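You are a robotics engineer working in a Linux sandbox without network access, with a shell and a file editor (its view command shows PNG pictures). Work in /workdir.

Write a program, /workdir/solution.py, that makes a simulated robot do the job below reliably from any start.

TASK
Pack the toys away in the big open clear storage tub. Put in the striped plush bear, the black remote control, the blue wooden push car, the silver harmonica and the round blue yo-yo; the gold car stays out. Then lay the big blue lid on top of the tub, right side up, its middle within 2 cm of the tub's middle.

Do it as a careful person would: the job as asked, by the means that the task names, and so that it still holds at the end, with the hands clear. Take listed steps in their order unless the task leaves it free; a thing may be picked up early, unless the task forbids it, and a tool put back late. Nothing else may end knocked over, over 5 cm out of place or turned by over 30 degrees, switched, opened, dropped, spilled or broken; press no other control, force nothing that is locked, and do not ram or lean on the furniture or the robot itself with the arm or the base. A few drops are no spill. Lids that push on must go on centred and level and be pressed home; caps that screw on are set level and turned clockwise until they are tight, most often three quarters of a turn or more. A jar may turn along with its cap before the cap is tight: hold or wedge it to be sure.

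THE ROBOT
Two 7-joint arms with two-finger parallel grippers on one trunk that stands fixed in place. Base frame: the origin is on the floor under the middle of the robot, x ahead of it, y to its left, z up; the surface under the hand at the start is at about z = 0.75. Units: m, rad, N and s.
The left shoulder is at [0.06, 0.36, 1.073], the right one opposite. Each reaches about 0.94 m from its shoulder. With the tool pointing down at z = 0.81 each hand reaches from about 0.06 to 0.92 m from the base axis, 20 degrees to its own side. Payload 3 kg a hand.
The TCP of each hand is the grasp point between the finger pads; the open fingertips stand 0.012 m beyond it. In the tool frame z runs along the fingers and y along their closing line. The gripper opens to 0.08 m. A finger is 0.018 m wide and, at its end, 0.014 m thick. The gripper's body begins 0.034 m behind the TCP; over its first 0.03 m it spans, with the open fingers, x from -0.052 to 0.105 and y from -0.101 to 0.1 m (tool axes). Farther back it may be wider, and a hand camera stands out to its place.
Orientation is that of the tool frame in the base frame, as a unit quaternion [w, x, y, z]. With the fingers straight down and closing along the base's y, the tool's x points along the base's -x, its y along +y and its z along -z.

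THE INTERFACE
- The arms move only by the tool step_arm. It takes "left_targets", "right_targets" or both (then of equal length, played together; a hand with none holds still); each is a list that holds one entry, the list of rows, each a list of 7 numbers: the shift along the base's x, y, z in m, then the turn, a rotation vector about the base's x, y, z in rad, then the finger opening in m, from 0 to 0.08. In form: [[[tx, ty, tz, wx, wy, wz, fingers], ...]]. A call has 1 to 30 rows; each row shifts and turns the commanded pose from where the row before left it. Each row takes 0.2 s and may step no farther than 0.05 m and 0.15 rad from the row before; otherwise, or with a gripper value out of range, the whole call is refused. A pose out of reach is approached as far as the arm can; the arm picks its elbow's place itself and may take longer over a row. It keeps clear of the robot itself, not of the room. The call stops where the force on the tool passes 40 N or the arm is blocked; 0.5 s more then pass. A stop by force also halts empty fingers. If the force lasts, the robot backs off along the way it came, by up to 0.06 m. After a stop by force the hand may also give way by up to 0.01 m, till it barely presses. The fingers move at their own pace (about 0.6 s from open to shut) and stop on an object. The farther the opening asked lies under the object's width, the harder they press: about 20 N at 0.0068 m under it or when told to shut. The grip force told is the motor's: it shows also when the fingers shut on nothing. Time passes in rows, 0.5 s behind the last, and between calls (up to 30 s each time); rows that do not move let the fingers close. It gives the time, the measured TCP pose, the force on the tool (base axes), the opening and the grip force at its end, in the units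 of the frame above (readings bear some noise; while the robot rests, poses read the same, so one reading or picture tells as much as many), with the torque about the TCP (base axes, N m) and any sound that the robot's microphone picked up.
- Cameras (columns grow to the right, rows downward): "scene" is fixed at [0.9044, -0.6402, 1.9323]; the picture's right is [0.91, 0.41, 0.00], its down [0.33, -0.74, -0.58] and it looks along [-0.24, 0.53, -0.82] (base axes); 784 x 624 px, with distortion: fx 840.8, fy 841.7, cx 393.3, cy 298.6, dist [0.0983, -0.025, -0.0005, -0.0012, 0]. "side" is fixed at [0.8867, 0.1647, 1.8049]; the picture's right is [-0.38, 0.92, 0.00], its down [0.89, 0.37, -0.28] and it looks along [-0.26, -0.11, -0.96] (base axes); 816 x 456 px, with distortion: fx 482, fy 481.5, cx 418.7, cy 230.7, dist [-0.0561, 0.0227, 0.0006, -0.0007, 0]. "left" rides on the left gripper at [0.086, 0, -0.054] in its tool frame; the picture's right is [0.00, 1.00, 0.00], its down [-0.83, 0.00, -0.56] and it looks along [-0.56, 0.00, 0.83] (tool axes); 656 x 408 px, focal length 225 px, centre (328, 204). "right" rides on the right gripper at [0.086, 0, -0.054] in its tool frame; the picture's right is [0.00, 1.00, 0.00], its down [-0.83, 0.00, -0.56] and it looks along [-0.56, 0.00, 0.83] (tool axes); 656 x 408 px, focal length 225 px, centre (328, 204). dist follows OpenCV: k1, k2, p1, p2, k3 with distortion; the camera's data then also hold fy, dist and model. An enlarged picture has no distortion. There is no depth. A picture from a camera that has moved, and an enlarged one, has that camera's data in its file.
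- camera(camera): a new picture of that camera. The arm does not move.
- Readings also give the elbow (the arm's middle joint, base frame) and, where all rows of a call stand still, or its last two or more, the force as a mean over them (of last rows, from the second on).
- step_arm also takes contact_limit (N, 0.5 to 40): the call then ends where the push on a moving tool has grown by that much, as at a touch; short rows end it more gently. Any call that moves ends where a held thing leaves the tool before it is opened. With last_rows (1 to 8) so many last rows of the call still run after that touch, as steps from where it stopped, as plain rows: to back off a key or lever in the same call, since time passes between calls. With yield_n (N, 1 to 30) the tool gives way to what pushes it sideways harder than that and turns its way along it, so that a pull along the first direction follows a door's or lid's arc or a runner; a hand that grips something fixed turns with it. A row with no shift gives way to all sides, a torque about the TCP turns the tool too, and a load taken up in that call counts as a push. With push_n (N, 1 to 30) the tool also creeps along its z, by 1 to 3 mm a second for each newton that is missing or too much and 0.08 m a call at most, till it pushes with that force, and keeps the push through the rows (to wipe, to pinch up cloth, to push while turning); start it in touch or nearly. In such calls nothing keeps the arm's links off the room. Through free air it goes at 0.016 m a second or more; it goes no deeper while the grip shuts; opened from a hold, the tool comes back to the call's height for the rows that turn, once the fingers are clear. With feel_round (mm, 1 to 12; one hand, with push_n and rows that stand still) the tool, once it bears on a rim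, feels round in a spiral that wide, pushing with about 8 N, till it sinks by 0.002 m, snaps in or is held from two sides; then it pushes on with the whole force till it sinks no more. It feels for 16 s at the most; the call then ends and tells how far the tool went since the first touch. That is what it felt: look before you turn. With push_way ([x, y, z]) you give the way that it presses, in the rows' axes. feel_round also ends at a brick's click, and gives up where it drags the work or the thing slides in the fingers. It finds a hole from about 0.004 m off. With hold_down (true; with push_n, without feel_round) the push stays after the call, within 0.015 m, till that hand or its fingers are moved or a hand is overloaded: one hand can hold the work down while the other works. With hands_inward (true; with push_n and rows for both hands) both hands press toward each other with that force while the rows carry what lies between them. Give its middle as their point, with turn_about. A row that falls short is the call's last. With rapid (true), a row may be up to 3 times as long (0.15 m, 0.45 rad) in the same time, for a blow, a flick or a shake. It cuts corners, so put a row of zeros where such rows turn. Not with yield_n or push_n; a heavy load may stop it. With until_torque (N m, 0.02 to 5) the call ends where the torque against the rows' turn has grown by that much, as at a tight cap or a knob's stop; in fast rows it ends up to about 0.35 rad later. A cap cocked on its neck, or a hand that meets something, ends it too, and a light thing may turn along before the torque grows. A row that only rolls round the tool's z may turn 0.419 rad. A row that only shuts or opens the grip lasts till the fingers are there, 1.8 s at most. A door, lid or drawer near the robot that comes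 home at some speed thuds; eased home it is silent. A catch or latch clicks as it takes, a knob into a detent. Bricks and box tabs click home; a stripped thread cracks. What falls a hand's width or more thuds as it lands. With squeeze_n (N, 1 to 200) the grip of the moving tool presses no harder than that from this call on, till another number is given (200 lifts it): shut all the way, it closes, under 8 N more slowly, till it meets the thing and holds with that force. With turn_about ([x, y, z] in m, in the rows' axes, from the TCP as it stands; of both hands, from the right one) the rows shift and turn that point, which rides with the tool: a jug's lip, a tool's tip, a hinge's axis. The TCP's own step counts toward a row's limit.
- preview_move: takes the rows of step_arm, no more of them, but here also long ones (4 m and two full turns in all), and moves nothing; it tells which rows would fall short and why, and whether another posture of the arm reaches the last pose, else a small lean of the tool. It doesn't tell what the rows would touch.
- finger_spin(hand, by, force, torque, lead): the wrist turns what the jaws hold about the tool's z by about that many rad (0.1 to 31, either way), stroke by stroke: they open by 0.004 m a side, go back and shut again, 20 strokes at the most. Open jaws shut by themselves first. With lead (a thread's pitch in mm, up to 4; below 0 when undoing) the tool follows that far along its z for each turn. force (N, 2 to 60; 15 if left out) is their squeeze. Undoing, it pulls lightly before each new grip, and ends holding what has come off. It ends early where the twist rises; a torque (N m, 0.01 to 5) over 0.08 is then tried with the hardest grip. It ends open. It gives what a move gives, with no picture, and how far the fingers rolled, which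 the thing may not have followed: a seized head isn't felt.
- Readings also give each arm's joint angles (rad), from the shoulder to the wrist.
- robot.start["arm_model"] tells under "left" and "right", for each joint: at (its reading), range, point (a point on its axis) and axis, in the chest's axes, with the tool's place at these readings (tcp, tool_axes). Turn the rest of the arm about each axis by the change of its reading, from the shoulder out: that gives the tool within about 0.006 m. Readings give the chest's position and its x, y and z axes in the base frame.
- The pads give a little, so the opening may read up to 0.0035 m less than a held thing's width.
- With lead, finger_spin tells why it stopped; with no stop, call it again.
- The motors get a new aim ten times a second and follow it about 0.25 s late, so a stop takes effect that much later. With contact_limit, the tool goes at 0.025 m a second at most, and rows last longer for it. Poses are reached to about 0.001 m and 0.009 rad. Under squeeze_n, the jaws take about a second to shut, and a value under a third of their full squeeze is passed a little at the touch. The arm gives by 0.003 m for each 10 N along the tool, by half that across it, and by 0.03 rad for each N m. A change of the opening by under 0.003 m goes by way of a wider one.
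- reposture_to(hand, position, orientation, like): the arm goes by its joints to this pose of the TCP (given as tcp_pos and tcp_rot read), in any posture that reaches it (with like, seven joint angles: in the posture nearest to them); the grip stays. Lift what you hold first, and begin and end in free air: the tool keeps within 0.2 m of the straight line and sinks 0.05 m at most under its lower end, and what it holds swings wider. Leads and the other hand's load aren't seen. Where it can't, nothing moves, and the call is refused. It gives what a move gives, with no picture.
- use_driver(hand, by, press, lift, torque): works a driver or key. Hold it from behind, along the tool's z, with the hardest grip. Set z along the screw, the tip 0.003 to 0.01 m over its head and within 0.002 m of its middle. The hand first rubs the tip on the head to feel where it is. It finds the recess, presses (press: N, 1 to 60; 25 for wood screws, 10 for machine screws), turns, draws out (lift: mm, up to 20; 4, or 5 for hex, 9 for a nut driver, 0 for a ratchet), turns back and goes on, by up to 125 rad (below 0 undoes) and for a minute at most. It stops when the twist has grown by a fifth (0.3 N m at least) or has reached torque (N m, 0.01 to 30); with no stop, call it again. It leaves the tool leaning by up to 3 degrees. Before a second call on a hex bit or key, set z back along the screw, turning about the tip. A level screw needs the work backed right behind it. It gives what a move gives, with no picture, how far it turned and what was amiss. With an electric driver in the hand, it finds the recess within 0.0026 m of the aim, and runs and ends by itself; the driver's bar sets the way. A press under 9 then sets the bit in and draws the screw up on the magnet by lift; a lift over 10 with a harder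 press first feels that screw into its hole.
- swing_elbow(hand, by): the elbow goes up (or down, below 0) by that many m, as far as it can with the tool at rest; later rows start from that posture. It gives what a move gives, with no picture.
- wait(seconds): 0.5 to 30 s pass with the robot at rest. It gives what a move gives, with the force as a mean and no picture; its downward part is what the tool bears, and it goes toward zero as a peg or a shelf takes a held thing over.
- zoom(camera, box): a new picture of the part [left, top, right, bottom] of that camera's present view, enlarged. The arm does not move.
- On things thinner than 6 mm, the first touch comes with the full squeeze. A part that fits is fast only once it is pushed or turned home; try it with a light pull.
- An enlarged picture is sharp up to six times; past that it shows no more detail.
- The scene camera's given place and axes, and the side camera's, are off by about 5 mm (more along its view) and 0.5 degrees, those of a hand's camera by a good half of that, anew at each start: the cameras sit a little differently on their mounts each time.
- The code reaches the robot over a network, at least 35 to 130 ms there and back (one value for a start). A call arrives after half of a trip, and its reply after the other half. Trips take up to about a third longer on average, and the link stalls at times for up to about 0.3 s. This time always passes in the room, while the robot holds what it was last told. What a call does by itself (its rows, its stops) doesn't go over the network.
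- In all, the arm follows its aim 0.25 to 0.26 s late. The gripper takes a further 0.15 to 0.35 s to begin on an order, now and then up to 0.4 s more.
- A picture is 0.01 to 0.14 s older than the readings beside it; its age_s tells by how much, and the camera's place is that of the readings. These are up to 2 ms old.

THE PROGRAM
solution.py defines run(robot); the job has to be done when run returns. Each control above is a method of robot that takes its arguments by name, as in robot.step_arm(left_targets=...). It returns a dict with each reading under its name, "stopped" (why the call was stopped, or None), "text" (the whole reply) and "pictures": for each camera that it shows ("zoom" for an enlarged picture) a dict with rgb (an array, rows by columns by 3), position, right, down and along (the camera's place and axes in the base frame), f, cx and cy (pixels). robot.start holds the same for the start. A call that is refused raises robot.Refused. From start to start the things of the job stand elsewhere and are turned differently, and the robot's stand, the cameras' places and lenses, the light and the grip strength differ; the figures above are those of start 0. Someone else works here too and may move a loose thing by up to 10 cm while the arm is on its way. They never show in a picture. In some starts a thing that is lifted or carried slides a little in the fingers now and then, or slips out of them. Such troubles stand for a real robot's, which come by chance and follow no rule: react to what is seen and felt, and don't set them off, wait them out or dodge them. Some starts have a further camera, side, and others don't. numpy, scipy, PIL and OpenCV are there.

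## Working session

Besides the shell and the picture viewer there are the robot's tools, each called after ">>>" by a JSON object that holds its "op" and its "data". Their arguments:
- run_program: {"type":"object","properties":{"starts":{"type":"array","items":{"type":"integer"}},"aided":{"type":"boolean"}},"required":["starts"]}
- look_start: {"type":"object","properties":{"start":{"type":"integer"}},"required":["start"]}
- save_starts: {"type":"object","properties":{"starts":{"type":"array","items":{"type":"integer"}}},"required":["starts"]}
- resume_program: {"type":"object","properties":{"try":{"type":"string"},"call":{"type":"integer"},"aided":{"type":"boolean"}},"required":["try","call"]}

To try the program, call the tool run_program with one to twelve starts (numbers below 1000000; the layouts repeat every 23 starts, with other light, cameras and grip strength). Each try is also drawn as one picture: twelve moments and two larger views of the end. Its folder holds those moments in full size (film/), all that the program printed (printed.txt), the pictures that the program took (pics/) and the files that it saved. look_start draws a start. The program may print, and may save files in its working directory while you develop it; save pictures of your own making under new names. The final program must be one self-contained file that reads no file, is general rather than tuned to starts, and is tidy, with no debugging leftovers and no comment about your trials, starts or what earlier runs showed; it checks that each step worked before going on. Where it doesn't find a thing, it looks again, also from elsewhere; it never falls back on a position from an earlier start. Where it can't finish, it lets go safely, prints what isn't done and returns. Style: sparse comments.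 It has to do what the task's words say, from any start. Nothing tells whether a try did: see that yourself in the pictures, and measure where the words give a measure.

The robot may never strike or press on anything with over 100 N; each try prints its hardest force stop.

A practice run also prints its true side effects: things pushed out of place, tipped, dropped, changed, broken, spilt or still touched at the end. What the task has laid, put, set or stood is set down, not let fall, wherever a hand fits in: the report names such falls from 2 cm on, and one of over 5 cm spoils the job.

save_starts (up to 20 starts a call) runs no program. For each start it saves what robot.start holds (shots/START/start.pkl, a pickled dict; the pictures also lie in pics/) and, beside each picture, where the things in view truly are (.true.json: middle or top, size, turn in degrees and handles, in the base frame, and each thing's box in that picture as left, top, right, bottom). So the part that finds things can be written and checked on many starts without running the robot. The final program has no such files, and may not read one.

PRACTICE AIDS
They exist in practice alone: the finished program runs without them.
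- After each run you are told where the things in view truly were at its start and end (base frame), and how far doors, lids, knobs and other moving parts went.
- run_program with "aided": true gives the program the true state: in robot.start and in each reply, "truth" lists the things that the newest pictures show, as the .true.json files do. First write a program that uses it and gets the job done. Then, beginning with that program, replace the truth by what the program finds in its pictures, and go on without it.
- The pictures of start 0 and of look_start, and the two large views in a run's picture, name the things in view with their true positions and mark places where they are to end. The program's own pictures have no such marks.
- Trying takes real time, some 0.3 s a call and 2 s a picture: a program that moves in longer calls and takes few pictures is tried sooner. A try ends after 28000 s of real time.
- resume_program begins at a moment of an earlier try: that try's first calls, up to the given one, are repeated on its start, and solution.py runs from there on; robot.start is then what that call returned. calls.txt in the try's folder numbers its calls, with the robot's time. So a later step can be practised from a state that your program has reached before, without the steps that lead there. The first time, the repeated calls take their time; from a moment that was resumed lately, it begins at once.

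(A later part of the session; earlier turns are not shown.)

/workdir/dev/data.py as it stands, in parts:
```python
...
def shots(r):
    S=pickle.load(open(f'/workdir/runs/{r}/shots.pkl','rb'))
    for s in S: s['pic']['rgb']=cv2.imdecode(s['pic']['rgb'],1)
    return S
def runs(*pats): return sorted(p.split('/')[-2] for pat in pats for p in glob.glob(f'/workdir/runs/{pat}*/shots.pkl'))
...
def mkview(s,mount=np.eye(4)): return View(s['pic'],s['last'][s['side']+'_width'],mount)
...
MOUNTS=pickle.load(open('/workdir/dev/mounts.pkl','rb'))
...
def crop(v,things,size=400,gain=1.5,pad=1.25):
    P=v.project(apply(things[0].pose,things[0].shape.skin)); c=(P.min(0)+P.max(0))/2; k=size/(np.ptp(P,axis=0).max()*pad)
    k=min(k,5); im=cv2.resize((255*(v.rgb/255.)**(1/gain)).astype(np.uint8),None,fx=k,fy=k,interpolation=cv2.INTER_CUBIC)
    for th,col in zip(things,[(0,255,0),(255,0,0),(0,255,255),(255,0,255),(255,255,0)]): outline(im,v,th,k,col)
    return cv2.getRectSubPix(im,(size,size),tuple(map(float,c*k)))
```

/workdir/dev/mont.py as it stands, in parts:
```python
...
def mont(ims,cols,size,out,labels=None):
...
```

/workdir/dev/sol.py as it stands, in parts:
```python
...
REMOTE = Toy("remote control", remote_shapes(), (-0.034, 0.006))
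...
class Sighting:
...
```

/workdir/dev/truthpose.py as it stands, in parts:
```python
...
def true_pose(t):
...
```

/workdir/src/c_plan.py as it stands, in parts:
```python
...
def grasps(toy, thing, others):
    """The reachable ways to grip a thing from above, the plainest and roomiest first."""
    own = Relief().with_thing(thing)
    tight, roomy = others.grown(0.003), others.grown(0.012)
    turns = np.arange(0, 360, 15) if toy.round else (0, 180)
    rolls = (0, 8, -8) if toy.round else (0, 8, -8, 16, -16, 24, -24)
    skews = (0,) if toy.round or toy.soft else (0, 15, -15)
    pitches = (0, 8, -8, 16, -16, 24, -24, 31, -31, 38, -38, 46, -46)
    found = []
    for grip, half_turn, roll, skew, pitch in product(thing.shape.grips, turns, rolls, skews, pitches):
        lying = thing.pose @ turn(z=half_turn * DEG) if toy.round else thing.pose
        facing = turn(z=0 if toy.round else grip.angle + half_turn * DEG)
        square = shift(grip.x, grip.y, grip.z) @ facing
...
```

```bash
cd /workdir && cat src/d_see.py
```

```text
# ---------------------------------------------------------------- cameras

LENS = np.array([0.086, 0.0, -0.054])
LENS_TILT = 34.2 * DEG

# Name, weight, mean and spread of log(R/G), log(B/G) and log brightness against the lit table.
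SHADES = (("wood", 6, (0.32, -1.15, -0.3), (0.045, 0.2, 0.45)),
          ("wood", 2, (0.28, -0.75, -0.3), (0.04, 0.15, 0.4)),
          ("sheen", 0.5, (0.22, -0.46, -0.1), (0.035, 0.08, 0.35)),
          ("grey", 1.5, (-0.07, 0.03, 0.3), (0.05, 0.055, 0.35)),
          ("azure", 1, (-0.98, 0.44, -0.25), (0.24, 0.055, 0.4)),
          ("blue", 1, (-0.4, 0.49, -0.5), (0.12, 0.09, 0.45)),
          ("tan", 1, (0.11, -0.25, 0.1), (0.04, 0.06, 0.42)),
          ("black", 1, (-0.08, 0.08, -1.4), (0.1, 0.11, 0.42)),
          ("dull", 0.5, (0.15, -0.18, -1.0), (0.09, 0.12, 0.45)),
          ("brown", 1, (0.32, -0.26, -0.55), (0.06, 0.07, 0.42)),
          ("orange", 0.3, (0.88, -0.35, -0.6), (0.16, 0.15, 0.6)),
          ("olive", 1, (0.0, -0.47, 0.1), (0.04, 0.1, 0.55)))

# How well each shade speaks for the colour of a part.
PAINTS = {"wood": {"wood": 1, "sheen": 1},
          "azure": {"azure": 1, "blue": 0.8},
          "blue": {"blue": 1, "azure": 0.2, "black": 0.3},
          "tan": {"tan": 1, "dull": 0.7, "sheen": 0.4, "brown": 0.4},
          "black": {"black": 1, "dull": 0.5, "orange": 0.3},
          "orange": {"orange": 1, "brown": 0.4, "dull": 0.3, "black": 0.3, "wood": 0.3},
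          "steel": {"grey": 1, "dull": 0.85, "tan": 0.6, "brown": 0.65, "black": 0.55, "sheen": 0.2},
          "fur": {"brown": 1, "tan": 0.9, "dull": 0.7, "grey": 0.2, "sheen": 0.2},
          "white": {"grey": 1, "tan": 0.5, "olive": 0.3, "dull": 0.3},
          "wool": {"olive": 1, "orange": 0.7, "dull": 0.5, "tan": 0.3}}


def looking_from(x, y, height, heading, slant):
    """The tool pose that puts its camera at this place, slanted from the vertical toward the heading."""
    attitude = turn(z=heading) @ turn(y=LENS_TILT - slant) @ DOWN
    return shift(x, y, TABLE + height) @ attitude @ shift(*-LENS)


def blur(image, sigma):
    return cv2.GaussianBlur(image.astype(np.float32), (0, 0), sigma)


def fill_hull(canvas, pixels, value):
    hull = cv2.convexHull(np.rint(np.clip(pixels, -4000, 4000) * 16).astype(np.int32))
    cv2.fillConvexPoly(canvas, hull, value, cv2.LINE_8, 4)


class View:
    """A picture from a hand's camera; mount is how that camera sits off its given place."""

    def __init__(self, picture, opening, mount):
        self.rgb, self.opening, self.f = picture["rgb"], opening, picture["f"]
        self.centre = np.array([picture["cx"], picture["cy"]]) - 0.5
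        self.given = shift(*picture["position"])
        self.given[:3, :3] = np.column_stack([picture[axis] for axis in ("right", "down", "along")])
        self.remount(mount)

    def remount(self, mount):
        self.pose = self.given @ mount
        self.inverse = np.linalg.inv(self.pose)
        tool = self.given @ np.linalg.inv(shift(*LENS) @ turn(y=-LENS_TILT) @ turn(z=np.pi / 2))
        self.clear = np.ones(self.rgb.shape[:2], np.float32)
        self.clear[368:] = 0
        for s in (-1, 1):
            slices = [box_skin((0, s * (self.opening + inner + outer) / 2, z), (0.011, (outer - inner) / 2 + 0.001, 0), 1)
                      for z, inner, outer in FINGER + ((-0.04, 0.008, 0.028),)]
            for pair in zip(slices, slices[1:]):
                fill_hull(self.clear, self.project(apply(tool, np.vstack(pair))), 0)

    def depth(self, points):
        return np.maximum(points @ self.inverse[2, :3] + self.inverse[2, 3], 0.005)

    def project(self, points, inverse=None):
        local = apply(self.inverse if inverse is None else inverse, points)
        return self.f * local[..., :2] / np.maximum(local[..., 2:], 0.005) + self.centre

    @cached_property
    def paleness(self):
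        return np.log(blur(self.rgb.min(2), 0.6) + 25)

    @cached_property
    def paints(self):
        """For each colour, how likely each pixel is to show it."""
        red, green, blue = cv2.split(np.log(blur(self.rgb, 0.8) + 4))
        table = (blue - green < -0.7) & (np.abs(red - green - 0.37) < 0.25)
        warmth, light = 0.0, 4.3
        if table.mean() > 0.03:
            warmth, light = float(np.median((red - green)[table])) - 0.32, float(np.percentile(green[table], 85))
        features = red - green - warmth, blue - green + 0.7 * warmth, green - (light + 4.3) / 2
        odds = {"other": 1.0}
        for name, weight, means, spreads in SHADES:
            off = sum(np.square((feature - mean) / spread) for feature, mean, spread in zip(features, means, spreads))
            odds[name] = odds.get(name, 0) + weight / float(np.prod(spreads)) / np.square(np.square(np.square(1 + off / 13)))
        total = sum(odds.values())
        return {colour: sum(share * odds[name] for name, share in shades.items()) / total
                for colour, shades in PAINTS.items()}


def sample(image, pixels):
    return cv2.remap(image, np.clip(pixels, -9, 9999).astype(np.float32), None, cv2.INTER_LINEAR)


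# ---------------------------------------------------------------- finding the tub

STEP = 0.004
PLAN = np.stack(np.meshgrid(np.arange(0.14, 1.1, STEP), np.arange(-0.8, 0.8, STEP), indexing="ij"), -1)
TUB_RINGS = np.array([squircle(half, z, 72) for half, z in ((0.1202, 0.1075), (0.0951, 0.0013), (0.0636, 0.0023))])


def from_above(view, height):
    """For each cell of the plan, at this height, its pixel in the view."""
    return view.project(np.dstack([PLAN, np.full(PLAN.shape[:2], TABLE + height)]))


def stamp(outlines, yaw, reach, filled):
    """Outlines drawn at the plan's scale, as a filter kernel."""
    half = int(reach / STEP) + 1
    kernel = np.zeros((2 * half + 1,) * 2, np.uint8)
    for outline in outlines:
        cells = apply(turn(z=yaw), outline)[:, 1::-1] / STEP + half
        if filled:
            fill_hull(kernel, cells, 255)
        else:
            cv2.polylines(kernel, [np.rint(cells * 16).astype(np.int32)], True, 255, 1, cv2.LINE_AA, 4)
    return kernel.astype(np.float32) / 255


def spread(image, kernel):
    return cv2.filter2D(image, -1, kernel, borderType=cv2.BORDER_CONSTANT)


def peaks(votes, yaws, count, apart):
    """The poses on the table with the most votes, not too near each other."""
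    best, which = votes.max(0), votes.argmax(0)
    for _ in range(count):
        i, j = np.unravel_index(best.argmax(), best.shape)
        if best[i, j] > 0:
            yield on_table(*PLAN[i, j], yaws[which[i, j]])
        cv2.circle(best, (int(j), int(i)), int(apart / STEP), 0, -1)


def guess_tub(views):
    """Places where pale lines match the tub's rim and the rings on its floor."""
    yaws = np.arange(0, 90, 9) * DEG
    votes = 0
    for ring in TUB_RINGS:
        total = seen = 0
        for view in views:
            pixels = from_above(view, ring[0, 2])
            lines = np.minimum(cv2.morphologyEx(sample(view.paleness, pixels), cv2.MORPH_TOPHAT, disc(2)) / 0.15, 1)
            clear = cv2.erode(sample(view.clear, pixels), disc(4))
            total += (lines - blur(lines, 3)) * clear
            seen += clear
        layer = blur(total / (seen + 0.5), 0.6)
        votes += np.array([spread(layer, stamp([ring], yaw, 0.15, False)) for yaw in yaws])
    return peaks(votes, yaws, 3, 0.02)


def ring_marks(view, tub, reach):
    """Points of the tub's rings, where a pale line was found near each, and the lines' normals."""
    pixels = view.project(apply(tub, TUB_RINGS))
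    normals = (np.roll(pixels, 1, 1) - np.roll(pixels, -1, 1)).reshape(-1, 2)[:, ::-1] * (1, -1)
    normals /= np.linalg.norm(normals, axis=1, keepdims=True) + 1e-9
    points, pixels = TUB_RINGS.reshape(-1, 3), pixels.reshape(-1, 2)
    across = np.arange(-0.02, 0.0201, 0.0005)
    stride = normals * (view.f / view.depth(apply(tub, points)))[:, None]
    lines = pixels[:, None] + across[:, None] * stride[:, None]
    ridge = -gaussian_filter1d(sample(view.paleness, lines).astype(float), 4, order=2, truncate=6) * 16
    best = np.where(np.abs(across) <= reach, ridge * (1 - 0.5 * (across / reach) ** 2), -1).argmax(1)
    before, peak, after = (ridge[np.arange(len(best)), best + k] for k in (-1, 0, 1))
    visible = sample(view.clear, lines)[:, np.abs(across) < reach + 0.005].min(1) > 0.99
    found = visible & (peak > 0.02) & (np.abs(across[best]) < reach - 0.0006) & (2 * peak > before + after)
    offset = across[best] + 0.0005 * np.clip((after - before) / (2 * (2 * peak - before - after) + 1e-9), -2, 2)
    return points[found], (pixels + offset[:, None] * stride)[found], normals[found], visible.sum()


def fit_tub(views, tub, calibrate=False):
    """Refine the tub's pose, and with calibrate the mount of the one camera; also gives the share of lines found."""
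    slack = np.array([0.01, 0.01, 0.1] + ([0.003] * 3 + [0.3 * DEG] * 3) * calibrate)
    state = np.zeros(len(slack))

    def poses(state):
        x, y, yaw, *off = state * slack
        return shift(x, y) @ tub @ turn(z=yaw), shift(*off[:3]) @ turn(*off[3:])

    def errors(state):
        pose, mount = poses(state)
        misses = [((view.project(apply(pose, points), np.linalg.inv(view.given @ mount) if calibrate else None)
                    - pixels) * normals).sum(1) for view, (points, pixels, normals, _) in zip(views, marks)]
        return np.concatenate(misses + [0.3 * state] * 4)

    for reach in (0.01, 0.007, 0.004, 0.003):
        marks = [ring_marks(view, poses(state)[0], reach) for view in views]
        state = least_squares(errors, state, loss="cauchy", f_scale=200 * reach).x
        for view in views if calibrate else ():
            view.remount(poses(state)[1])
    return *poses(state), sum(len(mark[0]) for mark in marks) / (sum(mark[3] for mark in marks) + 20)


# ---------------------------------------------------------------- finding toys and lid

def back_to_front(shape, eye):
    main = shape.parts[0]

    def nearness(part):
        if part is main:
            return 0, 0
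        gaps = np.r_[part.low - main.high, main.low - part.high]
        facing = np.r_[eye - main.high, main.low - eye][gaps.argmax()]
        return np.sign(facing), -np.linalg.norm((part.low + part.high) / 2 - eye)

    return sorted(shape.parts, key=nearness)


def unhidden(view, target, others):
    """The pixels where neither the fingers nor a nearer thing hide the target point."""
    clear = view.clear.copy()
    eye = view.pose[:3, 3]
    for thing in others:
        points = apply(thing.pose, thing.shape.hull)
        flat = (1, 1, 0) if thing.shape is TUB else 1
        ahead = view.depth(points) > 0.01
        if ahead.sum() > 2 and np.linalg.norm((thing.middle - eye) * flat) < np.linalg.norm((target - eye) * flat):
            fill_hull(clear, view.project(points[ahead]), 0)
    return clear


class Patch:
    """The part of a view round a thing, on which its shape is drawn and compared."""

    def __init__(self, view, thing, others):
        self.view = view
        pixels = view.project(apply(thing.pose, thing.shape.hull))
        size = np.array(view.clear.shape[::-1])
        low, high = np.clip(pixels.min(0), 0, size), np.clip(pixels.max(0), 0, size)
        margin = min(70, 4 + 0.03 * view.f / view.depth(thing.middle))
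        self.corner, end = (np.clip(edge, 0, size).astype(int) for edge in (low - margin, high + margin))
        self.box = np.s_[self.corner[1]:end[1], self.corner[0]:end[0]]
        detail = 400 if thing.shape is LID else 140
        self.size = np.ceil((end - self.corner) * min(1, detail / np.sqrt(np.prod(end - self.corner)))).astype(int)
        self.scale = self.size / (end - self.corner)
        self.clear = self.cut(unhidden(view, thing.middle, others))
        self.colours = sorted({part.colour for part in thing.shape.parts})
        self.maps = [self.cut(view.paints[colour]) for colour in self.colours]
        self.evidence = [(2 * share - 1) * self.clear for share in self.maps]
        self.area = self.clear[self.draw(thing.shape.parts, thing.pose) > 0].sum() * (view.depth(thing.middle) > 0.03)

    def cut(self, image):
        return cv2.resize(image[self.box], self.size.tolist(), interpolation=cv2.INTER_AREA)

    def draw(self, parts, pose):
        canvas = np.zeros(self.clear.shape, np.uint8)
        inverse = self.view.inverse @ pose
        for part in parts:
            pixels = (self.view.project(part.hull, inverse) - self.corner + 0.5) * self.scale - 0.5
            pixels -= 0.45 * np.sign(pixels - pixels.mean(0))
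            fill_hull(canvas, pixels, 1 + self.colours.index(part.colour))
        return canvas

    def order(self, thing):
        return back_to_front(thing.shape, apply(np.linalg.inv(thing.pose), self.view.pose[:3, 3]))

    def support(self, parts, pose):
        canvas = self.draw(parts, pose)
        return sum(float(evidence[canvas == k].sum()) for k, evidence in enumerate(self.evidence, 1))

    def tally(self, thing):
        """Matching and visible pixels within the thing's outline, then the same for a band round it."""
        canvas = self.draw(self.order(thing), thing.pose)
        width = max(2, 0.1 * np.sqrt(np.count_nonzero(canvas)))
        band = (cv2.dilate(canvas, disc(width + 1)) > 0) & (cv2.dilate(canvas, disc(1)) == 0)
        inside = sum((share * self.clear)[canvas == k].sum() for k, share in enumerate(self.maps, 1))
        shown = np.bincount(canvas.ravel(), minlength=len(self.maps) + 1)[1:] + 1
        outside = np.average(self.maps, 0, shown) * self.clear
        return np.array([inside, self.clear[canvas > 0].sum(), outside[band].sum(), self.clear[band].sum()])


def climb(score, free, steps):
    state = np.zeros(len(free))
    best = score(state)
    for step in steps:
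        for _ in range(8):
            start = state
            for move in np.eye(len(free))[free] * step:
                for trial in (state + move, state - move):
                    if (value := score(trial)) > best:
                        state, best = trial, value
                        break
            if state is start:
                break
            if (value := score(2 * state - start)) > best:
                state, best = 2 * state - start, value
    return state, best


FLAT = (0.1, 0.1, 0, 0, 0, 0.1)
LOOSE = (0.03, 0.03, 0.02, 0.012, 0.012, 0.03)


class Matcher:
    """Fits shapes to the views round one place."""

    def __init__(self, views, thing, others=()):
        patches = sorted((Patch(view, thing, others) for view in views), key=lambda patch: -patch.area)
        self.patches = [patch for patch in patches[:3] if patch.area > 60]
        self.area = sum(patch.area for patch in self.patches) + 100

    def fit(self, thing, slack, frame=None, steps=(0.006, 0.003, 0.0015, 0.0007)):
        """Slack is how freely it shifts along and turns about the frame's axes; turns count 0.05 m to the radian."""
        frame = shift(*thing.middle) @ turn(z=yaw_of(thing.pose)) if frame is None else frame
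        local, slack = np.linalg.inv(frame) @ thing.pose, np.array(slack)
        lever = 0.15 if thing.shape is LID else 0.05
        orders = [patch.order(thing) for patch in self.patches]

        def pose_at(state):
            return frame @ shift(*state[:3]) @ turn(*state[3:] / lever) @ local

        def score(state):
            pose = pose_at(state)
            support = sum(patch.support(parts, pose) for patch, parts in zip(self.patches, orders))
            return support / self.area - 0.02 * np.sum(np.square(state / (slack + 1e-9)))

        state, best = climb(score, slack > 0, steps)
        return Sighting(thing.shape, pose_at(state), best)

    def fit_any(self, toy, thing, slack=FLAT):
        """The best fit over all ways in which the toy may lie there."""
        level = shift(*thing.middle[:2], thing.bottom) @ turn(z=yaw_of(thing.pose))
        fits = []
        for shape in toy.shapes:
            turns = (0,) if toy is HARMONICA or shape.round else (0, 60, 120) if toy is YOYO else (0, 180)
            for angle in turns:
                fit = self.fit(Sighting(shape, level @ turn(z=angle * DEG)), slack, steps=(0.006, 0.003, 0.0015))
                fits.append((fit.score + 0.03 * (shape is toy.shapes[0]), fit))
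        return self.fit(max(fits, key=lambda fit: fit[0])[1], slack, steps=(0.0015, 0.0007))

    def contrast(self, thing):
        """Near 1 where the thing's colours fill its outline and end there."""
        inside, area, outside, band = sum((patch.tally(thing) for patch in self.patches), np.array([0, 30, 0, 30]))
        return inside / area - outside / band


def guess_thing(views, shape, others, allowed, rest=0.0):
    """Places where the colours, seen from above, match the shape's outline."""
    height = rest + 0.6 * shape.height
    colours = {part.colour for part in shape.parts} - {"orange"}
    layers, seen = dict.fromkeys(colours, 0), 0.05
    for view in views:
        pixels = from_above(view, height)
        eye = view.pose[:3, 3]
        steep = 1 / (1 + np.square(PLAN - eye[:2]).sum(2) / (eye[2] - TABLE) ** 2).astype(np.float32)
        weight = sample(unhidden(view, eye + 9, others), pixels) * steep
        seen = seen + weight
        for colour in colours:
            layers[colour] = layers[colour] + sample(view.paints[colour], pixels) * weight
    reach = np.linalg.norm(shape.hull[:, :2], axis=1).max() + 0.02
    yaws = np.arange(0, 1 if shape.round else 90 if shape is LID else 360, 15) * DEG
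    votes = []
    for yaw in yaws:
        whole = stamp([shape.hull], yaw, reach, True)
        ring = cv2.dilate(whole, disc(4)) - cv2.dilate(whole, disc(2))
        kernels = {colour: stamp([part.hull for part in shape.parts if part.colour == colour], yaw, reach, True)
                   for colour in colours}
        votes.append(sum(spread(layers[colour] / seen, kernel / kernel.sum() - ring / ring.sum()) * np.sqrt(kernel.sum())
                         for colour, kernel in kernels.items()))
    return [Sighting(shape, shift(z=rest) @ pose) for pose in peaks(np.array(votes) * allowed, yaws, 4, 0.03)]


def find_thing(views, shapes, others, allowed, rest=0.0):
    """The best match for a thing that lies level, scored by its contrast."""
    found = []
    for shape in shapes:
        for guess in guess_thing(views, shape, [thing for thing in others if thing.shape is TUB], allowed, rest):
            matcher = Matcher(views, guess, others)
            fit = matcher.fit(guess, FLAT, steps=(0.006, 0.003, 0.0015))
            found.append(replace(fit, score=matcher.contrast(fit)))
    return sorted(found, key=lambda thing: -thing.score)
```

```bash
cd /workdir && cat src/e_arm.py src/f_job.py dev/build.sh dev/aid1.py dev/truthpose.py
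```

```text
# ---------------------------------------------------------------- moving

TRAVEL = TABLE + 0.22


class Arms:
    """Straight, guarded moves of the two hands, and their latest readings."""

    def __init__(self, robot):
        self.robot, self.reading = robot, robot.start
        self.aim = {side: self.pose(side) for side in SIDES}
        self.opening = {side: OPEN for side in SIDES}

    def pose(self, side):
        pose = shift(*self.reading[f"{side}_tcp_pos"])
        pose[:3, :3] = Rotation.from_quat(np.roll(self.reading[f"{side}_tcp_rot"], -1)).as_matrix()
        return pose

    def width(self, side):
        return self.reading[f"{side}_width"]

    def rows(self, side, waypoints, stride):
        rows, here = [], self.aim[side]
        for goal in waypoints:
            start, end = (np.r_[pose[:3, 3], np.hstack(lean_and_yaw(side, pose)[:2])] for pose in (here, goal))
            change = end - start
            swing = np.linalg.norm(change[3:6]) + abs(change[6])
            count = int(np.ceil(max(np.linalg.norm(change[:3]) / stride, swing / min(0.14, 5 * stride), 1)))
            pace = np.ones(count) if count < 3 or stride < 0.01 else np.r_[0.3, 0.7, np.ones(count), 0.6, 0.2]
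            for part in np.cumsum(pace) / pace.sum():
                state = start + part * change
                there = shift(*state[:3]) @ turn(*state[3:6]) @ turn(z=state[6]) @ DOWN
                step = np.r_[there[:3, 3] - here[:3, 3], rotvec(there @ np.linalg.inv(here)), self.opening[side]]
                rows.append(step.tolist())
                here = there
        return rows

    def go_both(self, routes, stride=0.04, **options):
        """Follow the waypoints of each hand; tells whether that went through without a stop."""
        rows = {side: self.rows(side, route, stride) for side, route in routes.items()}
        count = max(map(len, rows.values()))
        for side in rows:
            rows[side] += [[0.0] * 6 + [float(self.opening[side])]] * (count - len(rows[side]))
        for first in range(0, count, 30):
            targets = {f"{side}_targets": [rows[side][first:first + 30]] for side in rows}
            self.reading = self.robot.step_arm(**targets, **options)
            if self.reading["stopped"]:
                break
        for side, route in routes.items():
            pose = self.pose(side)
            miss = np.linalg.norm(pose[:3, 3] - route[-1][:3, 3])
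            miss += 0.1 * np.linalg.norm(rotvec(np.linalg.inv(pose) @ route[-1]))
            self.aim[side] = pose if self.reading["stopped"] or miss > 0.007 else route[-1]
        return not self.reading["stopped"]

    def go(self, side, *waypoints, **options):
        return self.go_both({side: waypoints}, **options)

    def feel(self, side, goal, force=2.5):
        """Creep toward the goal; tells whether something was touched."""
        return not self.go(side, goal, stride=0.004, contact_limit=force)

    def set_fingers(self, side, opening, squeeze=200):
        self.opening[side] = opening
        self.go(side, self.aim[side], squeeze_n=squeeze)

    def route(self, side, goal):
        """Up, across at a height that clears the tub, and down."""
        here = self.aim[side]
        over = [at_height(pose, TRAVEL) for pose in (here, goal) if pose[2, 3] < TRAVEL - 0.005]
        return over + [goal]

    def travel(self, side, goal, **options):
        return self.go(side, *self.route(side, goal), **options)

    def park(self, side):
        rest = shift(0.42, 0.47 * SIDES[side], TABLE + 0.33) @ DOWN
        if gap(self.aim[side], rest) > 0.02:
            self.travel(side, rest)


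# ---------------------------------------------------------------- the job

SURVEY = ((0.40, 0.24, 0.36, 0, 12), (0.58, 0.36, 0.30, -75, 26), (0.62, 0.2, 0.32, -5, 32))


class Job:
    def __init__(self, robot):
        self.arms = Arms(robot)
        self.eyes = Eyes(robot, self.arms)
        self.tub = self.lid = None
        self.toys = {}
        self.clutter = Relief()

    def survey(self):
        views = []
        for x, y, height, heading, slant in SURVEY:
            self.arms.go_both({side: [looking_from(x, s * y, height, s * heading * DEG, slant * DEG)]
                               for side, s in SIDES.items()})
            views += [self.eyes.shoot(side, "survey") for side in SIDES]
        self.tub = self.eyes.tub()
        self.lid = self.eyes.lid()
        self.toys = {toy: self.eyes.toy(toy) for toy in TOYS}

    def packed(self, but=None):
        return {toy: thing for toy, thing in self.toys.items()
                if thing and toy is not but and squircle_norm(self.tub, thing.pose[:2, 3]) < TUB_WALL}

    def obstacles(self, but=None):
        relief = self.clutter.with_tub(self.tub)
        for toy, thing in self.toys.items():
            if thing and toy is not but:
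                relief = relief.with_thing(thing)
        return relief

    def take_turn(self, side):
        for other in SIDES:
            if other != side:
                self.arms.park(other)

    def pack(self, toy):
        arms = self.arms
        draws = 0
        for attempt in range(8):
            if toy in self.packed():
                return
            thing = self.toys[toy]
            others = self.obstacles(toy)
            options = grasps(toy, thing, others)
            plan = plan_stow(toy, thing, options, Packer(self.tub, self.packed(toy)))
            draw = None
            if plan is None or (draws < 2 and (plan[0].cost > 3 or options[0].cost > 0.4 and plan[1].fall > 0.018)):
                draw = plan_draw(thing, options, others, self.tub)
            if not (plan or draw):
                raise GiveUp(f"no way to grip the {toy.name}")
            grasp = (draw or plan)[0]
            log(toy.name, "plan", plan and (plan[0].side, plan[0].cost, plan[1].fall, plan[1].cost), "draw", draw and (draw[0].side, draw[0].cost, draw[1], draw[2]), grasp.grip, lean_and_yaw(grasp.side, grasp.tool)[0][:2] / DEG)
            side = grasp.side
            self.take_turn(side)
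            arms.opening[side] = OPEN
            arms.travel(side, shift(z=0.1) @ grasp.tool)
            self.eyes.shoot(side, "hover " + toy.name)
            seen = self.toys[toy] = self.eyes.toy(toy)
            if gap(seen.pose, thing.pose) > 0.005:
                log("moved")
                continue
            arms.opening[side] = grasp.opening
            arms.go(side, shift(z=0.06) @ grasp.tool)
            early = arms.feel(side, grasp.tool, 4) and arms.pose(side)[2, 3] > grasp.tool[2, 3] + 0.006
            log("at", early, arms.pose(side)[:3, 3] - grasp.tool[:3, 3])
            self.eyes.shoot(side, "down " + toy.name)
            seen = self.toys[toy] = self.eyes.toy(toy)
            if early or gap(seen.pose, thing.pose) > 0.008:
                log("moved late")
                arms.go(side, shift(z=0.1) @ grasp.tool)
                continue
            arms.set_fingers(side, 0.0, 200 if grasp.grip.firm else 10)
            log("width", arms.width(side))
            if draw:
                draws += 1
                _, move, lift = draw
                goal = shift(*move) @ grasp.tool
                if arms.go(side, shift(z=lift) @ grasp.tool, shift(z=lift) @ goal, stride=0.012):
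                    arms.feel(side, shift(z=-0.002) @ goal)
                arms.set_fingers(side, grasp.opening)
                arms.go(side, shift(z=0.1) @ arms.aim[side], stride=0.02)
                self.eyes.shoot(side, "drawn " + toy.name)
                self.toys[toy] = self.eyes.toy(toy)
                continue
            stow = plan[1]
            high = TABLE + 0.14 + grasp.grip.z
            if arms.go(side, at_height(grasp.tool, high), at_height(stow.tool, high), stride=0.03):
                self.eyes.shoot(side, "carry " + toy.name)
                self.tub = self.eyes.tub()
                self.toys.update({t: self.eyes.toy(t) for t in TOYS if t is not toy})
                self.eyes.slid(toy, side, grasp)
                stow = Packer(self.tub, self.packed(toy)).best(toy, thing.shape, grasp)
                if arms.travel(side, at_height(stow.tool, TABLE + 0.13 + grasp.grip.z), stride=0.02):
                    arms.feel(side, shift(z=-0.001) @ stow.tool)
                    log("release", arms.pose(side)[:3, 3] - stow.tool[:3, 3], "fall", stow.fall)
                    self.eyes.slid(toy, side, grasp)
            arms.set_fingers(side, release_opening(toy, grasp.grip))
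            arms.go(side, at_height(arms.aim[side], TABLE + 0.15), stride=0.015)
            self.inspect(side)
            log("rest error", self.toys[toy].pose[:3, 3] - stow.rest[:3, 3], "tub", self.tub[:2, 3])
        raise GiveUp(f"the {toy.name} is not in the tub")

    def inspect(self, side):
        yaw = lean_and_yaw(side, self.arms.aim[side])[1]
        self.arms.opening[side] = OPEN
        self.arms.travel(side, on_table(*self.tub[:2, 3], yaw, 0.3) @ shift(-0.015) @ DOWN)
        self.eyes.shoot(side, "inspect")
        self.tub = self.eyes.tub()
        self.toys = {toy: self.eyes.toy(toy) for toy in TOYS}

    def close(self):
        arms = self.arms
        for attempt in range(4):
            self.lid = self.eyes.lid()
            if gap(self.lid, self.tub) < 0.01:
                return
            side, pinch, quarter = plan_lid(self.lid, self.tub, self.obstacles())
            other = "left" if side == "right" else "right"
            log("lid", side, pinch[:3, 3], quarter)
            self.take_turn(side)
            arms.opening[side] = OPEN
            arms.travel(side, looking_from(self.lid[0, 3] - 0.03, self.lid[1, 3], 0.3, 0, 15 * DEG))
            self.eyes.shoot(side, "lid top")
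            tool = self.lid @ pinch
            arms.opening[side] = 0.04
            arms.travel(side, shift(z=0.08) @ tool)
            self.eyes.shoot(side, "lid hover")
            if gap(self.eyes.lid(), self.lid) > 0.004:
                log("lid moved")
                continue
            arms.go(side, shift(z=0.02) @ tool)
            arms.feel(side, shift(z=-0.004) @ tool, 2)
            self.eyes.shoot(side, "lid down")
            if gap(self.eyes.lid(), self.lid) > 0.004:
                log("lid moved late")
                continue
            arms.set_fingers(side, 0.0)
            log("lid width", arms.width(side), arms.pose(side)[2, 3])
            seat = self.tub @ shift(z=LID_SEAT) @ turn(z=quarter * np.pi / 2)
            if arms.go(side, at_height(tool, TABLE + 0.22), stride=0.02):
                self.eyes.shoot(side, "lid lifted")
                log("lifted", self.eyes.T["blue tub lid"], arms.width(side))
            if not arms.reading["stopped"] and arms.go(side, at_height(seat @ pinch, TABLE + 0.22), stride=0.02):
                s = SIDES[other]
                arms.travel(other, looking_from(self.tub[0, 3] - 0.03, self.tub[1, 3] + s * 0.29, 0.33, -s * 80 * DEG, 52 * DEG))
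                for above in (0.07, 0.02, -0.003):
                    self.eyes.shoot(side, "lid carry")
                    self.eyes.shoot(other, "lid watch")
                    self.tub = self.eyes.tub()
                    lid = self.eyes.held_lid(side)
                    log("lid held", self.eyes.T["blue tub lid"], (np.linalg.inv(lid) @ arms.pose(side))[:3, 3], arms.width(side))
                    seat = self.tub @ shift(z=LID_SEAT) @ turn(z=quarter * np.pi / 2)
                    goal = shift(z=above) @ seat @ np.linalg.inv(lid) @ arms.pose(side)
                    if above > 0:
                        if not arms.go(side, goal, stride=0.009):
                            break
                    else:
                        arms.feel(side, goal, 3)
                log("lid down", arms.pose(side)[2, 3], lean_and_yaw(side, arms.pose(side))[0] / DEG)
            arms.set_fingers(side, 0.03)
            arms.go(side, shift(z=0.1) @ arms.aim[side], stride=0.015)
            self.eyes.shoot(other, "lid after")
            self.take_turn(side)
            self.inspect(side)
            log(self.eyes.T["blue tub lid"], self.tub[:2, 3])


def run(robot):
    job = Job(robot)
    try:
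        job.survey()
        for toy in TOYS:
            job.pack(toy)
        job.close()
    except GiveUp as trouble:
        print("Not done:", trouble)
    for side in SIDES:
        job.arms.park(side)
#!/bin/bash
cd /workdir; cat src/[a-z]_*.py > dev/sol.py; cat dev/sol.py "$@" > solution.py


import pickle, time
np.set_printoptions(precision=3, suppress=True, linewidth=200)
def fmt(x):
    if isinstance(x, (float, np.floating)): return '%.3f' % x
    if isinstance(x, tuple): return '(' + ' '.join(map(fmt, x)) + ')'
    if isinstance(x, dict): return str({k: v for k, v in x.items() if k in ('centre', 'yaw', 'tilt')})
    return str(x)
def log(*a): print(*map(fmt, a))
TRUTH, SHOTS = {}, []
class Spy:
    def __init__(s, r): s.r = r; s.start = r.start; s.Refused = r.Refused; s.n = 0; s.note(r.start)
    def note(s, o):
        for t in o.get('truth') or ():
            old = TRUTH.get(t['name'])
            if old and t['name'] in [*NAMES.values(), 'clear storage tub', 'blue tub lid', 'gold toy car'] and 'left_width' in o:
                d = np.subtract(t['centre'], old['centre'])
                if np.linalg.norm(d) > 0.004 and (o['left_gripper_force'] < 3 and o['right_gripper_force'] < 3 or 'tub' == t['name'][-3:]): print('   [call %d t %.0f] %s moved' % (s.n, o['clock'], t['name']), d, 'tilt', t.get('tilt'))
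            TRUTH[t['name']] = t
        if o.get('stopped') and 'as much as was asked' not in o['stopped']: print('   [call %d] STOP' % s.n, o['stopped'][:160])
        return o
    def __getattr__(s, k):
        def f(**a):
            s.n += 1
            return s.note(getattr(s.r, k)(**a))
        return f
class Eyes:
    T = TRUTH
    def __init__(s, robot, arms): s.robot, s.arms = robot, arms
    def shoot(s, side, tag):
        o = s.robot.camera(camera=side); p = dict(o['pictures'][side]); p['rgb'] = cv2.imencode('.png', p['rgb'])[1]
        SHOTS.append(dict(tag=tag, side=side, pic=p, truth=dict(TRUTH), reading={k: v for k, v in o.items() if k not in ('pictures', 'truth', 'text')}, last={k: v for k, v in s.arms.reading.items() if k not in ('pictures', 'truth', 'text')}))
    def tub(s): return on_table(*TRUTH['clear storage tub']['centre'][:2], TRUTH['clear storage tub']['yaw'] * DEG)
    def lid(s): return true_pose(TRUTH['blue tub lid'])
    def held_lid(s, side):
        t = TRUTH['blue tub lid']; c = np.array(t['centre']); d = c - s.arms.pose(side)[:3, 3] - 0.0095 * s.arms.pose(side)[:3, 2]
        return shift(*c) @ turn(*unit(np.cross(d, UP)) * np.sign(d[2]) * t['tilt'] * DEG) @ turn(z=t['yaw'] * DEG) @ shift(z=-0.007)
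    def toy(s, toy): return Sighting(toy.shapes[0], true_pose(TRUTH[NAMES[toy]]))
    def slid(s, toy, side, grasp):
        t = TRUTH[NAMES[toy]]; h = {BEAR: 0.03, CAR: 0.0353}.get(toy, toy.shapes[0].height / 2)
        log('   in hand', apply(np.linalg.inv(s.arms.pose(side) @ grasp.held), t['centre']) - [0, 0, h], 'w', s.arms.width(side), 'tilt', t.get('tilt'))
_run = run
def run(robot):
    t = time.process_time()
    try: _run(Spy(robot))
    finally: pickle.dump(SHOTS, open('shots.pkl', 'wb')); print('cpu', time.process_time() - t); print(' ' * 3000)


NAMES = {BEAR: 'striped plush bear', REMOTE: 'black remote control', CAR: 'blue wooden push car', HARMONICA: 'harmonica', YOYO: 'yo-yo'}
def true_pose(t):
    c = np.array(t['centre'])
    if 'corners' in t:
        C = np.array(t['corners']); ant = C[np.argmax(np.linalg.norm(C - c, axis=1))] - c
        yaw = np.arctan2(ant[1], ant[0]) - np.arctan2(np.sqrt(max(0, 0.039**2 - (ant[2] + 0.001)**2)), 0.076) + np.pi
        return on_table(c[0], c[1], yaw, c[2] - 0.78)
    h = {'blue wooden push car': 0.0353}.get(t['name'], t['size'][2] / 2)
    return on_table(c[0], c[1], t['yaw'] * DEG, c[2] - h - TABLE)
```

```bash
cd /workdir && for f in dev/lib.py dev/data.py dev/ed.py dev/mont.py dev/tr.py dev/t_find.py dev/t_near.py dev/t_pack.py /tmp/t.py; do echo "### $f"; cat $f; done; ls runs; cat shots/0/pics/000_scene.true.json | head -c 5000
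```

```text
### dev/lib.py
import sys,time; sys.path.insert(0,'/workdir/dev')
from tr import *; from mont import mont
exec(open('/workdir/dev/sol.py').read()+open('/workdir/dev/truthpose.py').read())
np.set_printoptions(precision=3,suppress=True,linewidth=200)
### dev/data.py
from lib import *
def shots(r):
    S=pickle.load(open(f'/workdir/runs/{r}/shots.pkl','rb'))
    for s in S: s['pic']['rgb']=cv2.imdecode(s['pic']['rgb'],1)
    return S
def runs(*pats): return sorted(p.split('/')[-2] for pat in pats for p in glob.glob(f'/workdir/runs/{pat}*/shots.pkl'))
def ttub(s): t=s['truth']['clear storage tub']; return on_table(*t['centre'][:2],t['yaw']*DEG)
def mkview(s,mount=np.eye(4)): return View(s['pic'],s['last'][s['side']+'_width'],mount)
def perr(a,b,per=2*np.pi): return np.r_[(a[:3,3]-b[:3,3])*1000,wrap(yaw_of(a)-yaw_of(b),per)/DEG].round(1)
MOUNTS=pickle.load(open('/workdir/dev/mounts.pkl','rb'))
def outline(im,v,th,k=1,col=(0,255,0)):
    for p in th.shape.parts:
        h=cv2.convexHull(np.rint(((v.project(apply(th.pose,p.skin))+.5)*k-.5)*16).astype(np.int32)); cv2.polylines(im,[h],True,col,1,cv2.LINE_AA,4)
def crop(v,things,size=400,gain=1.5,pad=1.25):
    P=v.project(apply(things[0].pose,things[0].shape.skin)); c=(P.min(0)+P.max(0))/2; k=size/(np.ptp(P,axis=0).max()*pad)
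    k=min(k,5); im=cv2.resize((255*(v.rgb/255.)**(1/gain)).astype(np.uint8),None,fx=k,fy=k,interpolation=cv2.INTER_CUBIC)
    for th,col in zip(things,[(0,255,0),(255,0,0),(0,255,255),(255,0,255),(255,255,0)]): outline(im,v,th,k,col)
    return cv2.getRectSubPix(im,(size,size),tuple(map(float,c*k)))
### dev/ed.py
def sub(f,a,b,n=1):
    f='/workdir/'+f; s=open(f).read(); assert s.count(a)==n,(f,a,s.count(a)); open(f,'w').write(s.replace(a,b))
def between(f,a,b,new):
    f='/workdir/'+f; s=open(f).read(); i=s.index(a); j=s.index(b,i+1) if b else len(s); open(f,'w').write(s[:i]+new+s[j:])
### dev/mont.py
import cv2,numpy as np
def mont(ims,cols,size,out,labels=None):
    W,H=size; rows=(len(ims)+cols-1)//cols
    M=np.zeros((rows*H,cols*W,3),np.uint8)
    for i,im in enumerate(ims):
        if im.ndim==2: im=np.dstack([im]*3)
        s=min(W/im.shape[1],H/im.shape[0])
        r=cv2.resize(im,(int(im.shape[1]*s),int(im.shape[0]*s)),interpolation=cv2.INTER_AREA if s<1 else cv2.INTER_CUBIC) if s!=1 else im.copy()
        r=np.ascontiguousarray(r)
        if labels: cv2.putText(r,str(labels[i]),(4,16),0,0.55,(255,255,0),1,cv2.LINE_AA)
        y,x=(i//cols)*H,(i%cols)*W
        M[y:y+r.shape[0],x:x+r.shape[1]]=r
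    cv2.imwrite(out,M[:,:,::-1])
### dev/tr.py
import json,glob,pickle
def truth(s):
    T={}
    for f in glob.glob(f'/workdir/shots/{s}/pics/*.true.json'):
        for t in json.load(open(f))['things']:
            T[t['name']]=t
    return T
def start(s): return pickle.load(open(f'/workdir/shots/{s}/start.pkl','rb'))
### dev/t_find.py
import sys; sys.path.insert(0,'/workdir/dev')
from data import *
for r in runs('011','008'):
    S=shots(r); V=[mkview(s,MOUNTS[r,s['side']]) for s in S[:6]]; T=S[5]['truth']; t0=time.time()
    tubs=[fit_tub(V,g) for g in guess_tub(V)]; tub=max(tubs,key=lambda t:t[2])[0]
    others=[Sighting(TUB,tub)]; allowed=(squircle_norm(tub,PLAN)>.11)&(PLAN[...,0]>.25)&(abs(PLAN[...,1])<.6)
    out=['%s tub %s %s'%(r[-2:],perr(tub,ttub(S[0]),np.pi/2)[[0,1,3]],[round(t[2].item(),2) for t in tubs])]
    f=find_thing(V,[LID],others,allowed); out.append('lid %s %.2f'%(perr(f[0].pose,true_pose(T['blue tub lid']),np.pi/2)[[0,1,3]],f[0].score))
    for toy in (BEAR,CAR,YOYO,REMOTE,HARMONICA):
        f=find_thing(V,toy.shapes[:1],others,allowed); b=Matcher(V,f[0],others).fit_any(toy,f[0]); others.append(b)
        allowed&=Relief().with_thing(b).at(PLAN)==0
        sec=max([g.score for g in f if gap(g.pose,b.pose)>.03],default=0)
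        out.append('%s%s %s %.2f/%.2f'%(toy.name.split()[-1][:3],toy.shapes.index(b.shape) or '',perr(b.pose,true_pose(T[NAMES[toy]]),np.pi if toy is HARMONICA else 2*np.pi)[[0,1,3][:2 if toy is YOYO else 3]].round().astype(int),f[0].score,sec))
    print(' '.join(out),'%.1fs'%(time.time()-t0))
### dev/t_near.py
import sys; sys.path.insert(0,'/workdir/dev')
from data import *
res={}; ims=[]; lab=[]
for r in runs('011','008'):
    S=shots(r)
    for s in S:
        kind,_,name=s['tag'].partition(' ')
        if kind not in('hover','down') : continue
        toy=[t for t in TOYS if t.name==name][0]; t=s['truth'][NAMES[toy]]; P=true_pose(t); v=mkview(s,MOUNTS[r,s['side']])
        g=Sighting(toy.shapes[0],at_height(shift(.005,-.004)@P@turn(z=.06),TABLE)); t0=time.time()
        m=Matcher([v],g,[Sighting(TUB,ttub(s))]); b=m.fit_any(toy,g) if kind=='hover' else m.fit(g,FLAT)
        e=perr(np.linalg.inv(P)@b.pose,np.eye(4),np.pi if toy is HARMONICA else 2*np.pi)[[0,1,3]]; 
        if toy is YOYO: e[2]=0
        c=m.contrast(b); res.setdefault((kind,name),[]).append([*e,c,time.time()-t0])
        if abs(e[:2]).max()>4 or abs(e[2])>6 or b.shape is not toy.shapes[0] or c<.45: print(r,s['tag'],e,toy.shapes.index(b.shape),'%.2f'%c,t.get('tilt')); ims.append(crop(v,[b],300)); lab.append(r[-2:]+s['tag'])
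for k,v in res.items(): v=np.array(v); print(k,'med',np.median(v,0).round(2),'p90',np.percentile(abs(v[:,:3]),90,axis=0).round(1),'minc %.2f'%v[:,3].min())
mont(ims[:18],6,(300,300),'v/a.png',lab)
### dev/t_pack.py
from lib import *
tub=on_table(0.5,0.2,0.0); packed={}
for toy in TOYS:
    sh=toy.shapes[0]; P=Packer(tub,packed); res=[]
    for g in sh.grips:
        if not g.firm: continue
        for flip in (0,np.pi):
          for pitch in (0,16,-16):
            held=np.linalg.inv(shift(g.x,0,g.z)@turn(z=g.angle+flip)@turn(y=pitch*DEG)@DOWN)
            t=time.time(); s=P.best(toy,sh,Grasp('left',None,held,g,0,0))
            print(toy.name,'ang %.1f flip %.1f pitch %d'%(g.angle,flip,pitch),'cost %.3f fall %.3f'%(s.cost,s.fall),s.rest[:3,3]-tub[:3,3],round(yaw_of(s.rest)/DEG),np.round(lean_and_yaw('left',s.tool)[0][:2]/DEG),'%.1fs'%(time.time()-t))
            res.append(s)
    s=min(res,key=lambda s:s.cost); packed[toy]=Sighting(sh,s.rest)
cv2.imwrite('/workdir/v/a.png',cv2.resize((Packer(tub,packed).ground.z[180:320,530:670]*2300).astype(np.uint8),None,fx=3,fy=3))
### /tmp/t.py
import sys; sys.path.insert(0,'/workdir/dev')
from lib import *
for s,toy in((16,YOYO),(22,YOYO),(21,YOYO),(3,YOYO),(10,CAR),(15,CAR),(1,CAR),(7,HARMONICA),(17,HARMONICA),(4,REMOTE),(7,YOYO),(1,YOYO)):
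    T=truth(s); tub=on_table(*T['clear storage tub']['centre'][:2],T['clear storage tub']['yaw']*DEG)
    things={t:Sighting(t.shapes[0],true_pose(T[n])) for t,n in NAMES.items()}
    R=Relief().with_tub(tub)
    for t in TOYS[TOYS.index(toy)+1:]: R=R.with_thing(things[t])
    o=grasps(toy,things[toy],R); print(s,toy.name)
    for g in o[:2]: print('   ',g.side,round(g.cost,2),g.grip.x,g.grip.angle,lean_and_yaw(g.side,g.tool)[0]/DEG,round(lean_and_yaw(g.side,g.tool)[2],2),'fore %.3f'%R.grown(.012).overlap(forearm_skin(g.side,g.tool)))
    d=plan_draw(things[toy],o,R,tub); print('    draw',d and (round(d[0].cost,2),d[1],d[2]))
003_start0
004_start16
005_start16
006_start14
007_start4
008_start0
008_start16
009_start16
010_start16
011_start47
011_start48
011_start49
011_start53
011_start56
011_start58
011_start61
011_start64
{"time_s": 0.0, "things": [{"name": "striped plush bear", "centre": [0.68, -0.143, 0.78], "corners": [[0.719, -0.219, 0.779], [0.703, -0.093, 0.779], [0.662, -0.076, 0.761], [0.645, -0.189, 0.802]], "top_z": 0.815, "box": [364, 405, 440, 499]}, {"name": "clear storage tub", "centre": [0.562, 0.225, 0.804], "size": [0.241, 0.241, 0.108], "yaw": 159.0, "tilt": 0, "foot_top_z": [0.75, 0.858], "box": [384, 150, 509, 299]}, {"name": "blue wooden push car", "centre": [0.812, 0.374, 0.785], "size": [0.125, 0.04, 0.053], "yaw": -168.0, "tilt": 0, "foot_top_z": [0.759, 0.812], "box": [551, 203, 626, 243]}, {"name": "black remote control", "centre": [0.772, -0.191, 0.765], "size": [0.118, 0.03, 0.031], "yaw": 111.0, "tilt": 0, "foot_top_z": [0.75, 0.781], "box": [434, 455, 456, 542]}, {"name": "yo-yo", "centre": [0.771, 0.215, 0.768], "size": [0.055, 0.055, 0.036], "yaw": -81.0, "tilt": 0, "foot_top_z": [0.75, 0.786], "box": [519, 269, 554, 304]}, {"name": "harmonica",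 "centre": [0.697, 0.013, 0.76], "size": [0.102, 0.028, 0.021], "yaw": -14.0, "tilt": 0, "foot_top_z": [0.75, 0.771], "box": [421, 344, 480, 392]}, {"name": "blue tub lid", "centre": [0.42, -0.098, 0.757], "size": [0.257, 0.257, 0.014], "yaw": -90.0, "tilt": 0, "foot_top_z": [0.75, 0.764], "box": [174, 290, 358, 445]}, {"name": "black reverse key", "centre": [0.786, -0.188, 0.766], "moves": "slides", "axis": [-0.93, -0.35, 0.0], "now": -0.0, "shut_open": [0.0, 0.002], "box": [455, 494, 458, 504]}, {"name": "left car door", "centre": [0.77, -0.306, 0.779], "handles": [[0.755, -0.298, 0.777]], "moves": "turns", "axis": [0.0, 0.0, -1.0], "pivot": [0.791, -0.3, 0.77], "now": 0.0, "shut_open": [0.0, 60.0], "box": [397, 557, 429, 577]}, {"name": "orange forward key", "centre": [0.799, -0.216, 0.767], "moves": "slides", "axis": [-0.93, -0.35, 0.0], "now": -0.0, "shut_open": [0.0, 0.002], "box": [456, 514, 460, 526]}, {"name": "rear axle", "centre": [0.713, -0.34, 0.765], "moves": "turns", "axis": [-0.02, 1.0, 0.0], "pivot": [0.713, -0.34, 0.765], "now": -0.0, "shut_open": [0.0, 360.0], "box": [342, 599, 362, 611]}, {"name": "battery", "centre": [0.61, 0.435, 0.761], "size": [0.05, 0.014, 0.014], "yaw": 3.0, "tilt": 0, "foot_top_z": [0.754, 0.768], "box": [479, 166, 506, 180]}, {"name": "gold toy car", "centre": [0.765, -0.339, 0.781], "size": [0.085, 0.182, 0.049], "yaw": -89.0, "tilt": 0, "foot_top_z": [0.756, 0.805], "box": [327, 536, 467, 625]}, {"name": "battery", "centre": [0.61, 0.47, 0.761], "size": [0.05, 0.014, 0.014], "yaw": 0.0, "tilt": 0, "foot_top_z": [0.754, 0.768], "box": [485, 153, 512, 168]}, {"name": "right car door", "centre": [0.771, -0.373, 0.779], "handles": [[0.757, -0.38, 0.777]], "moves": "turns", "axis": [0.0, 0.0, 1.0], "pivot": [0.793, -0.378, 0.77],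 "now": 0.0, "shut_open": [0.0, 60.0], "box": [376, 599, 410, 625]}, {"name": "left front wheel", "centre": [0.817, -0.302, 0.765], "moves": "turns", "axis": [-0.02, 1.0, 0.0], "pivot": [0.818, -0.338, 0.765], "now": 0.0, "shut_open": [0.0, 360.0]}]}
```

View /workdir/start0/pics/000_scene.png

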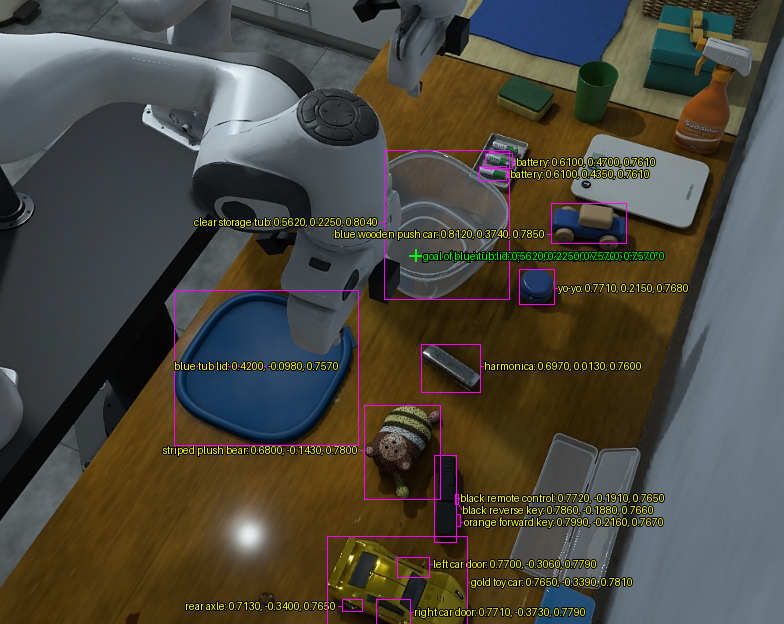

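```bash
cd /workdir && sed -i 's/turns = np.arange(0, 360, 15) if toy.round/turns = np.arange(0, 360, 15) if thing.shape.round/' src/c_plan.py && grep -n "toy.round" src/*.py; cat > /tmp/r.py <<'E'
import sys; sys.path.insert(0,'/workdir/dev')
from data import *
ims=[];lab=[]
for r in runs('011','008'):
    S=shots(r)
    for s in S:
        kind,_,name=s['tag'].partition(' ')
        if kind not in('hover',) or name!='remote control' : continue
        t=s['truth'][NAMES[REMOTE]]; P=true_pose(t); v=mkview(s,MOUNTS[r,s['side']])
        if t['tilt']>5: continue
        ims.append(crop(v,[Sighting(REMOTE.shapes[0],P)],480,gain=2.2)); lab.append(r[-2:])
mont(ims[:8],4,(480,480),'v/a.png',lab)
E
dev/build.sh; python /tmp/r.py
```

```text
src/c_plan.py:98:    rolls = (0, 8, -8) if toy.round else (0, 8, -8, 16, -16, 24, -24)
src/c_plan.py:99:    skews = (0,) if toy.round or toy.soft else (0, 15, -15)
src/c_plan.py:103:        lying = thing.pose @ turn(z=half_turn * DEG) if toy.round else thing.pose
src/c_plan.py:104:        facing = turn(z=0 if toy.round else grip.angle + half_turn * DEG)
src/c_plan.py:114:        cost += 0 if grip.firm else 2 + 60 * abs(grip.x if toy.round else grip.y)
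src/c_plan.py:163:        stow = self.search(toy, shape, grasp, 0.022, 30 if toy.round else 90)
src/c_plan.py:174:        pitches = (0, 10, -10, 20, -20, 30, -30) if toy.round else (0, 8, -8)
src/c_plan.py:182:                          + (0 if toy.round else 0.04 * abs(wrap(yaw - yaw_of(frame), np.pi)))
```

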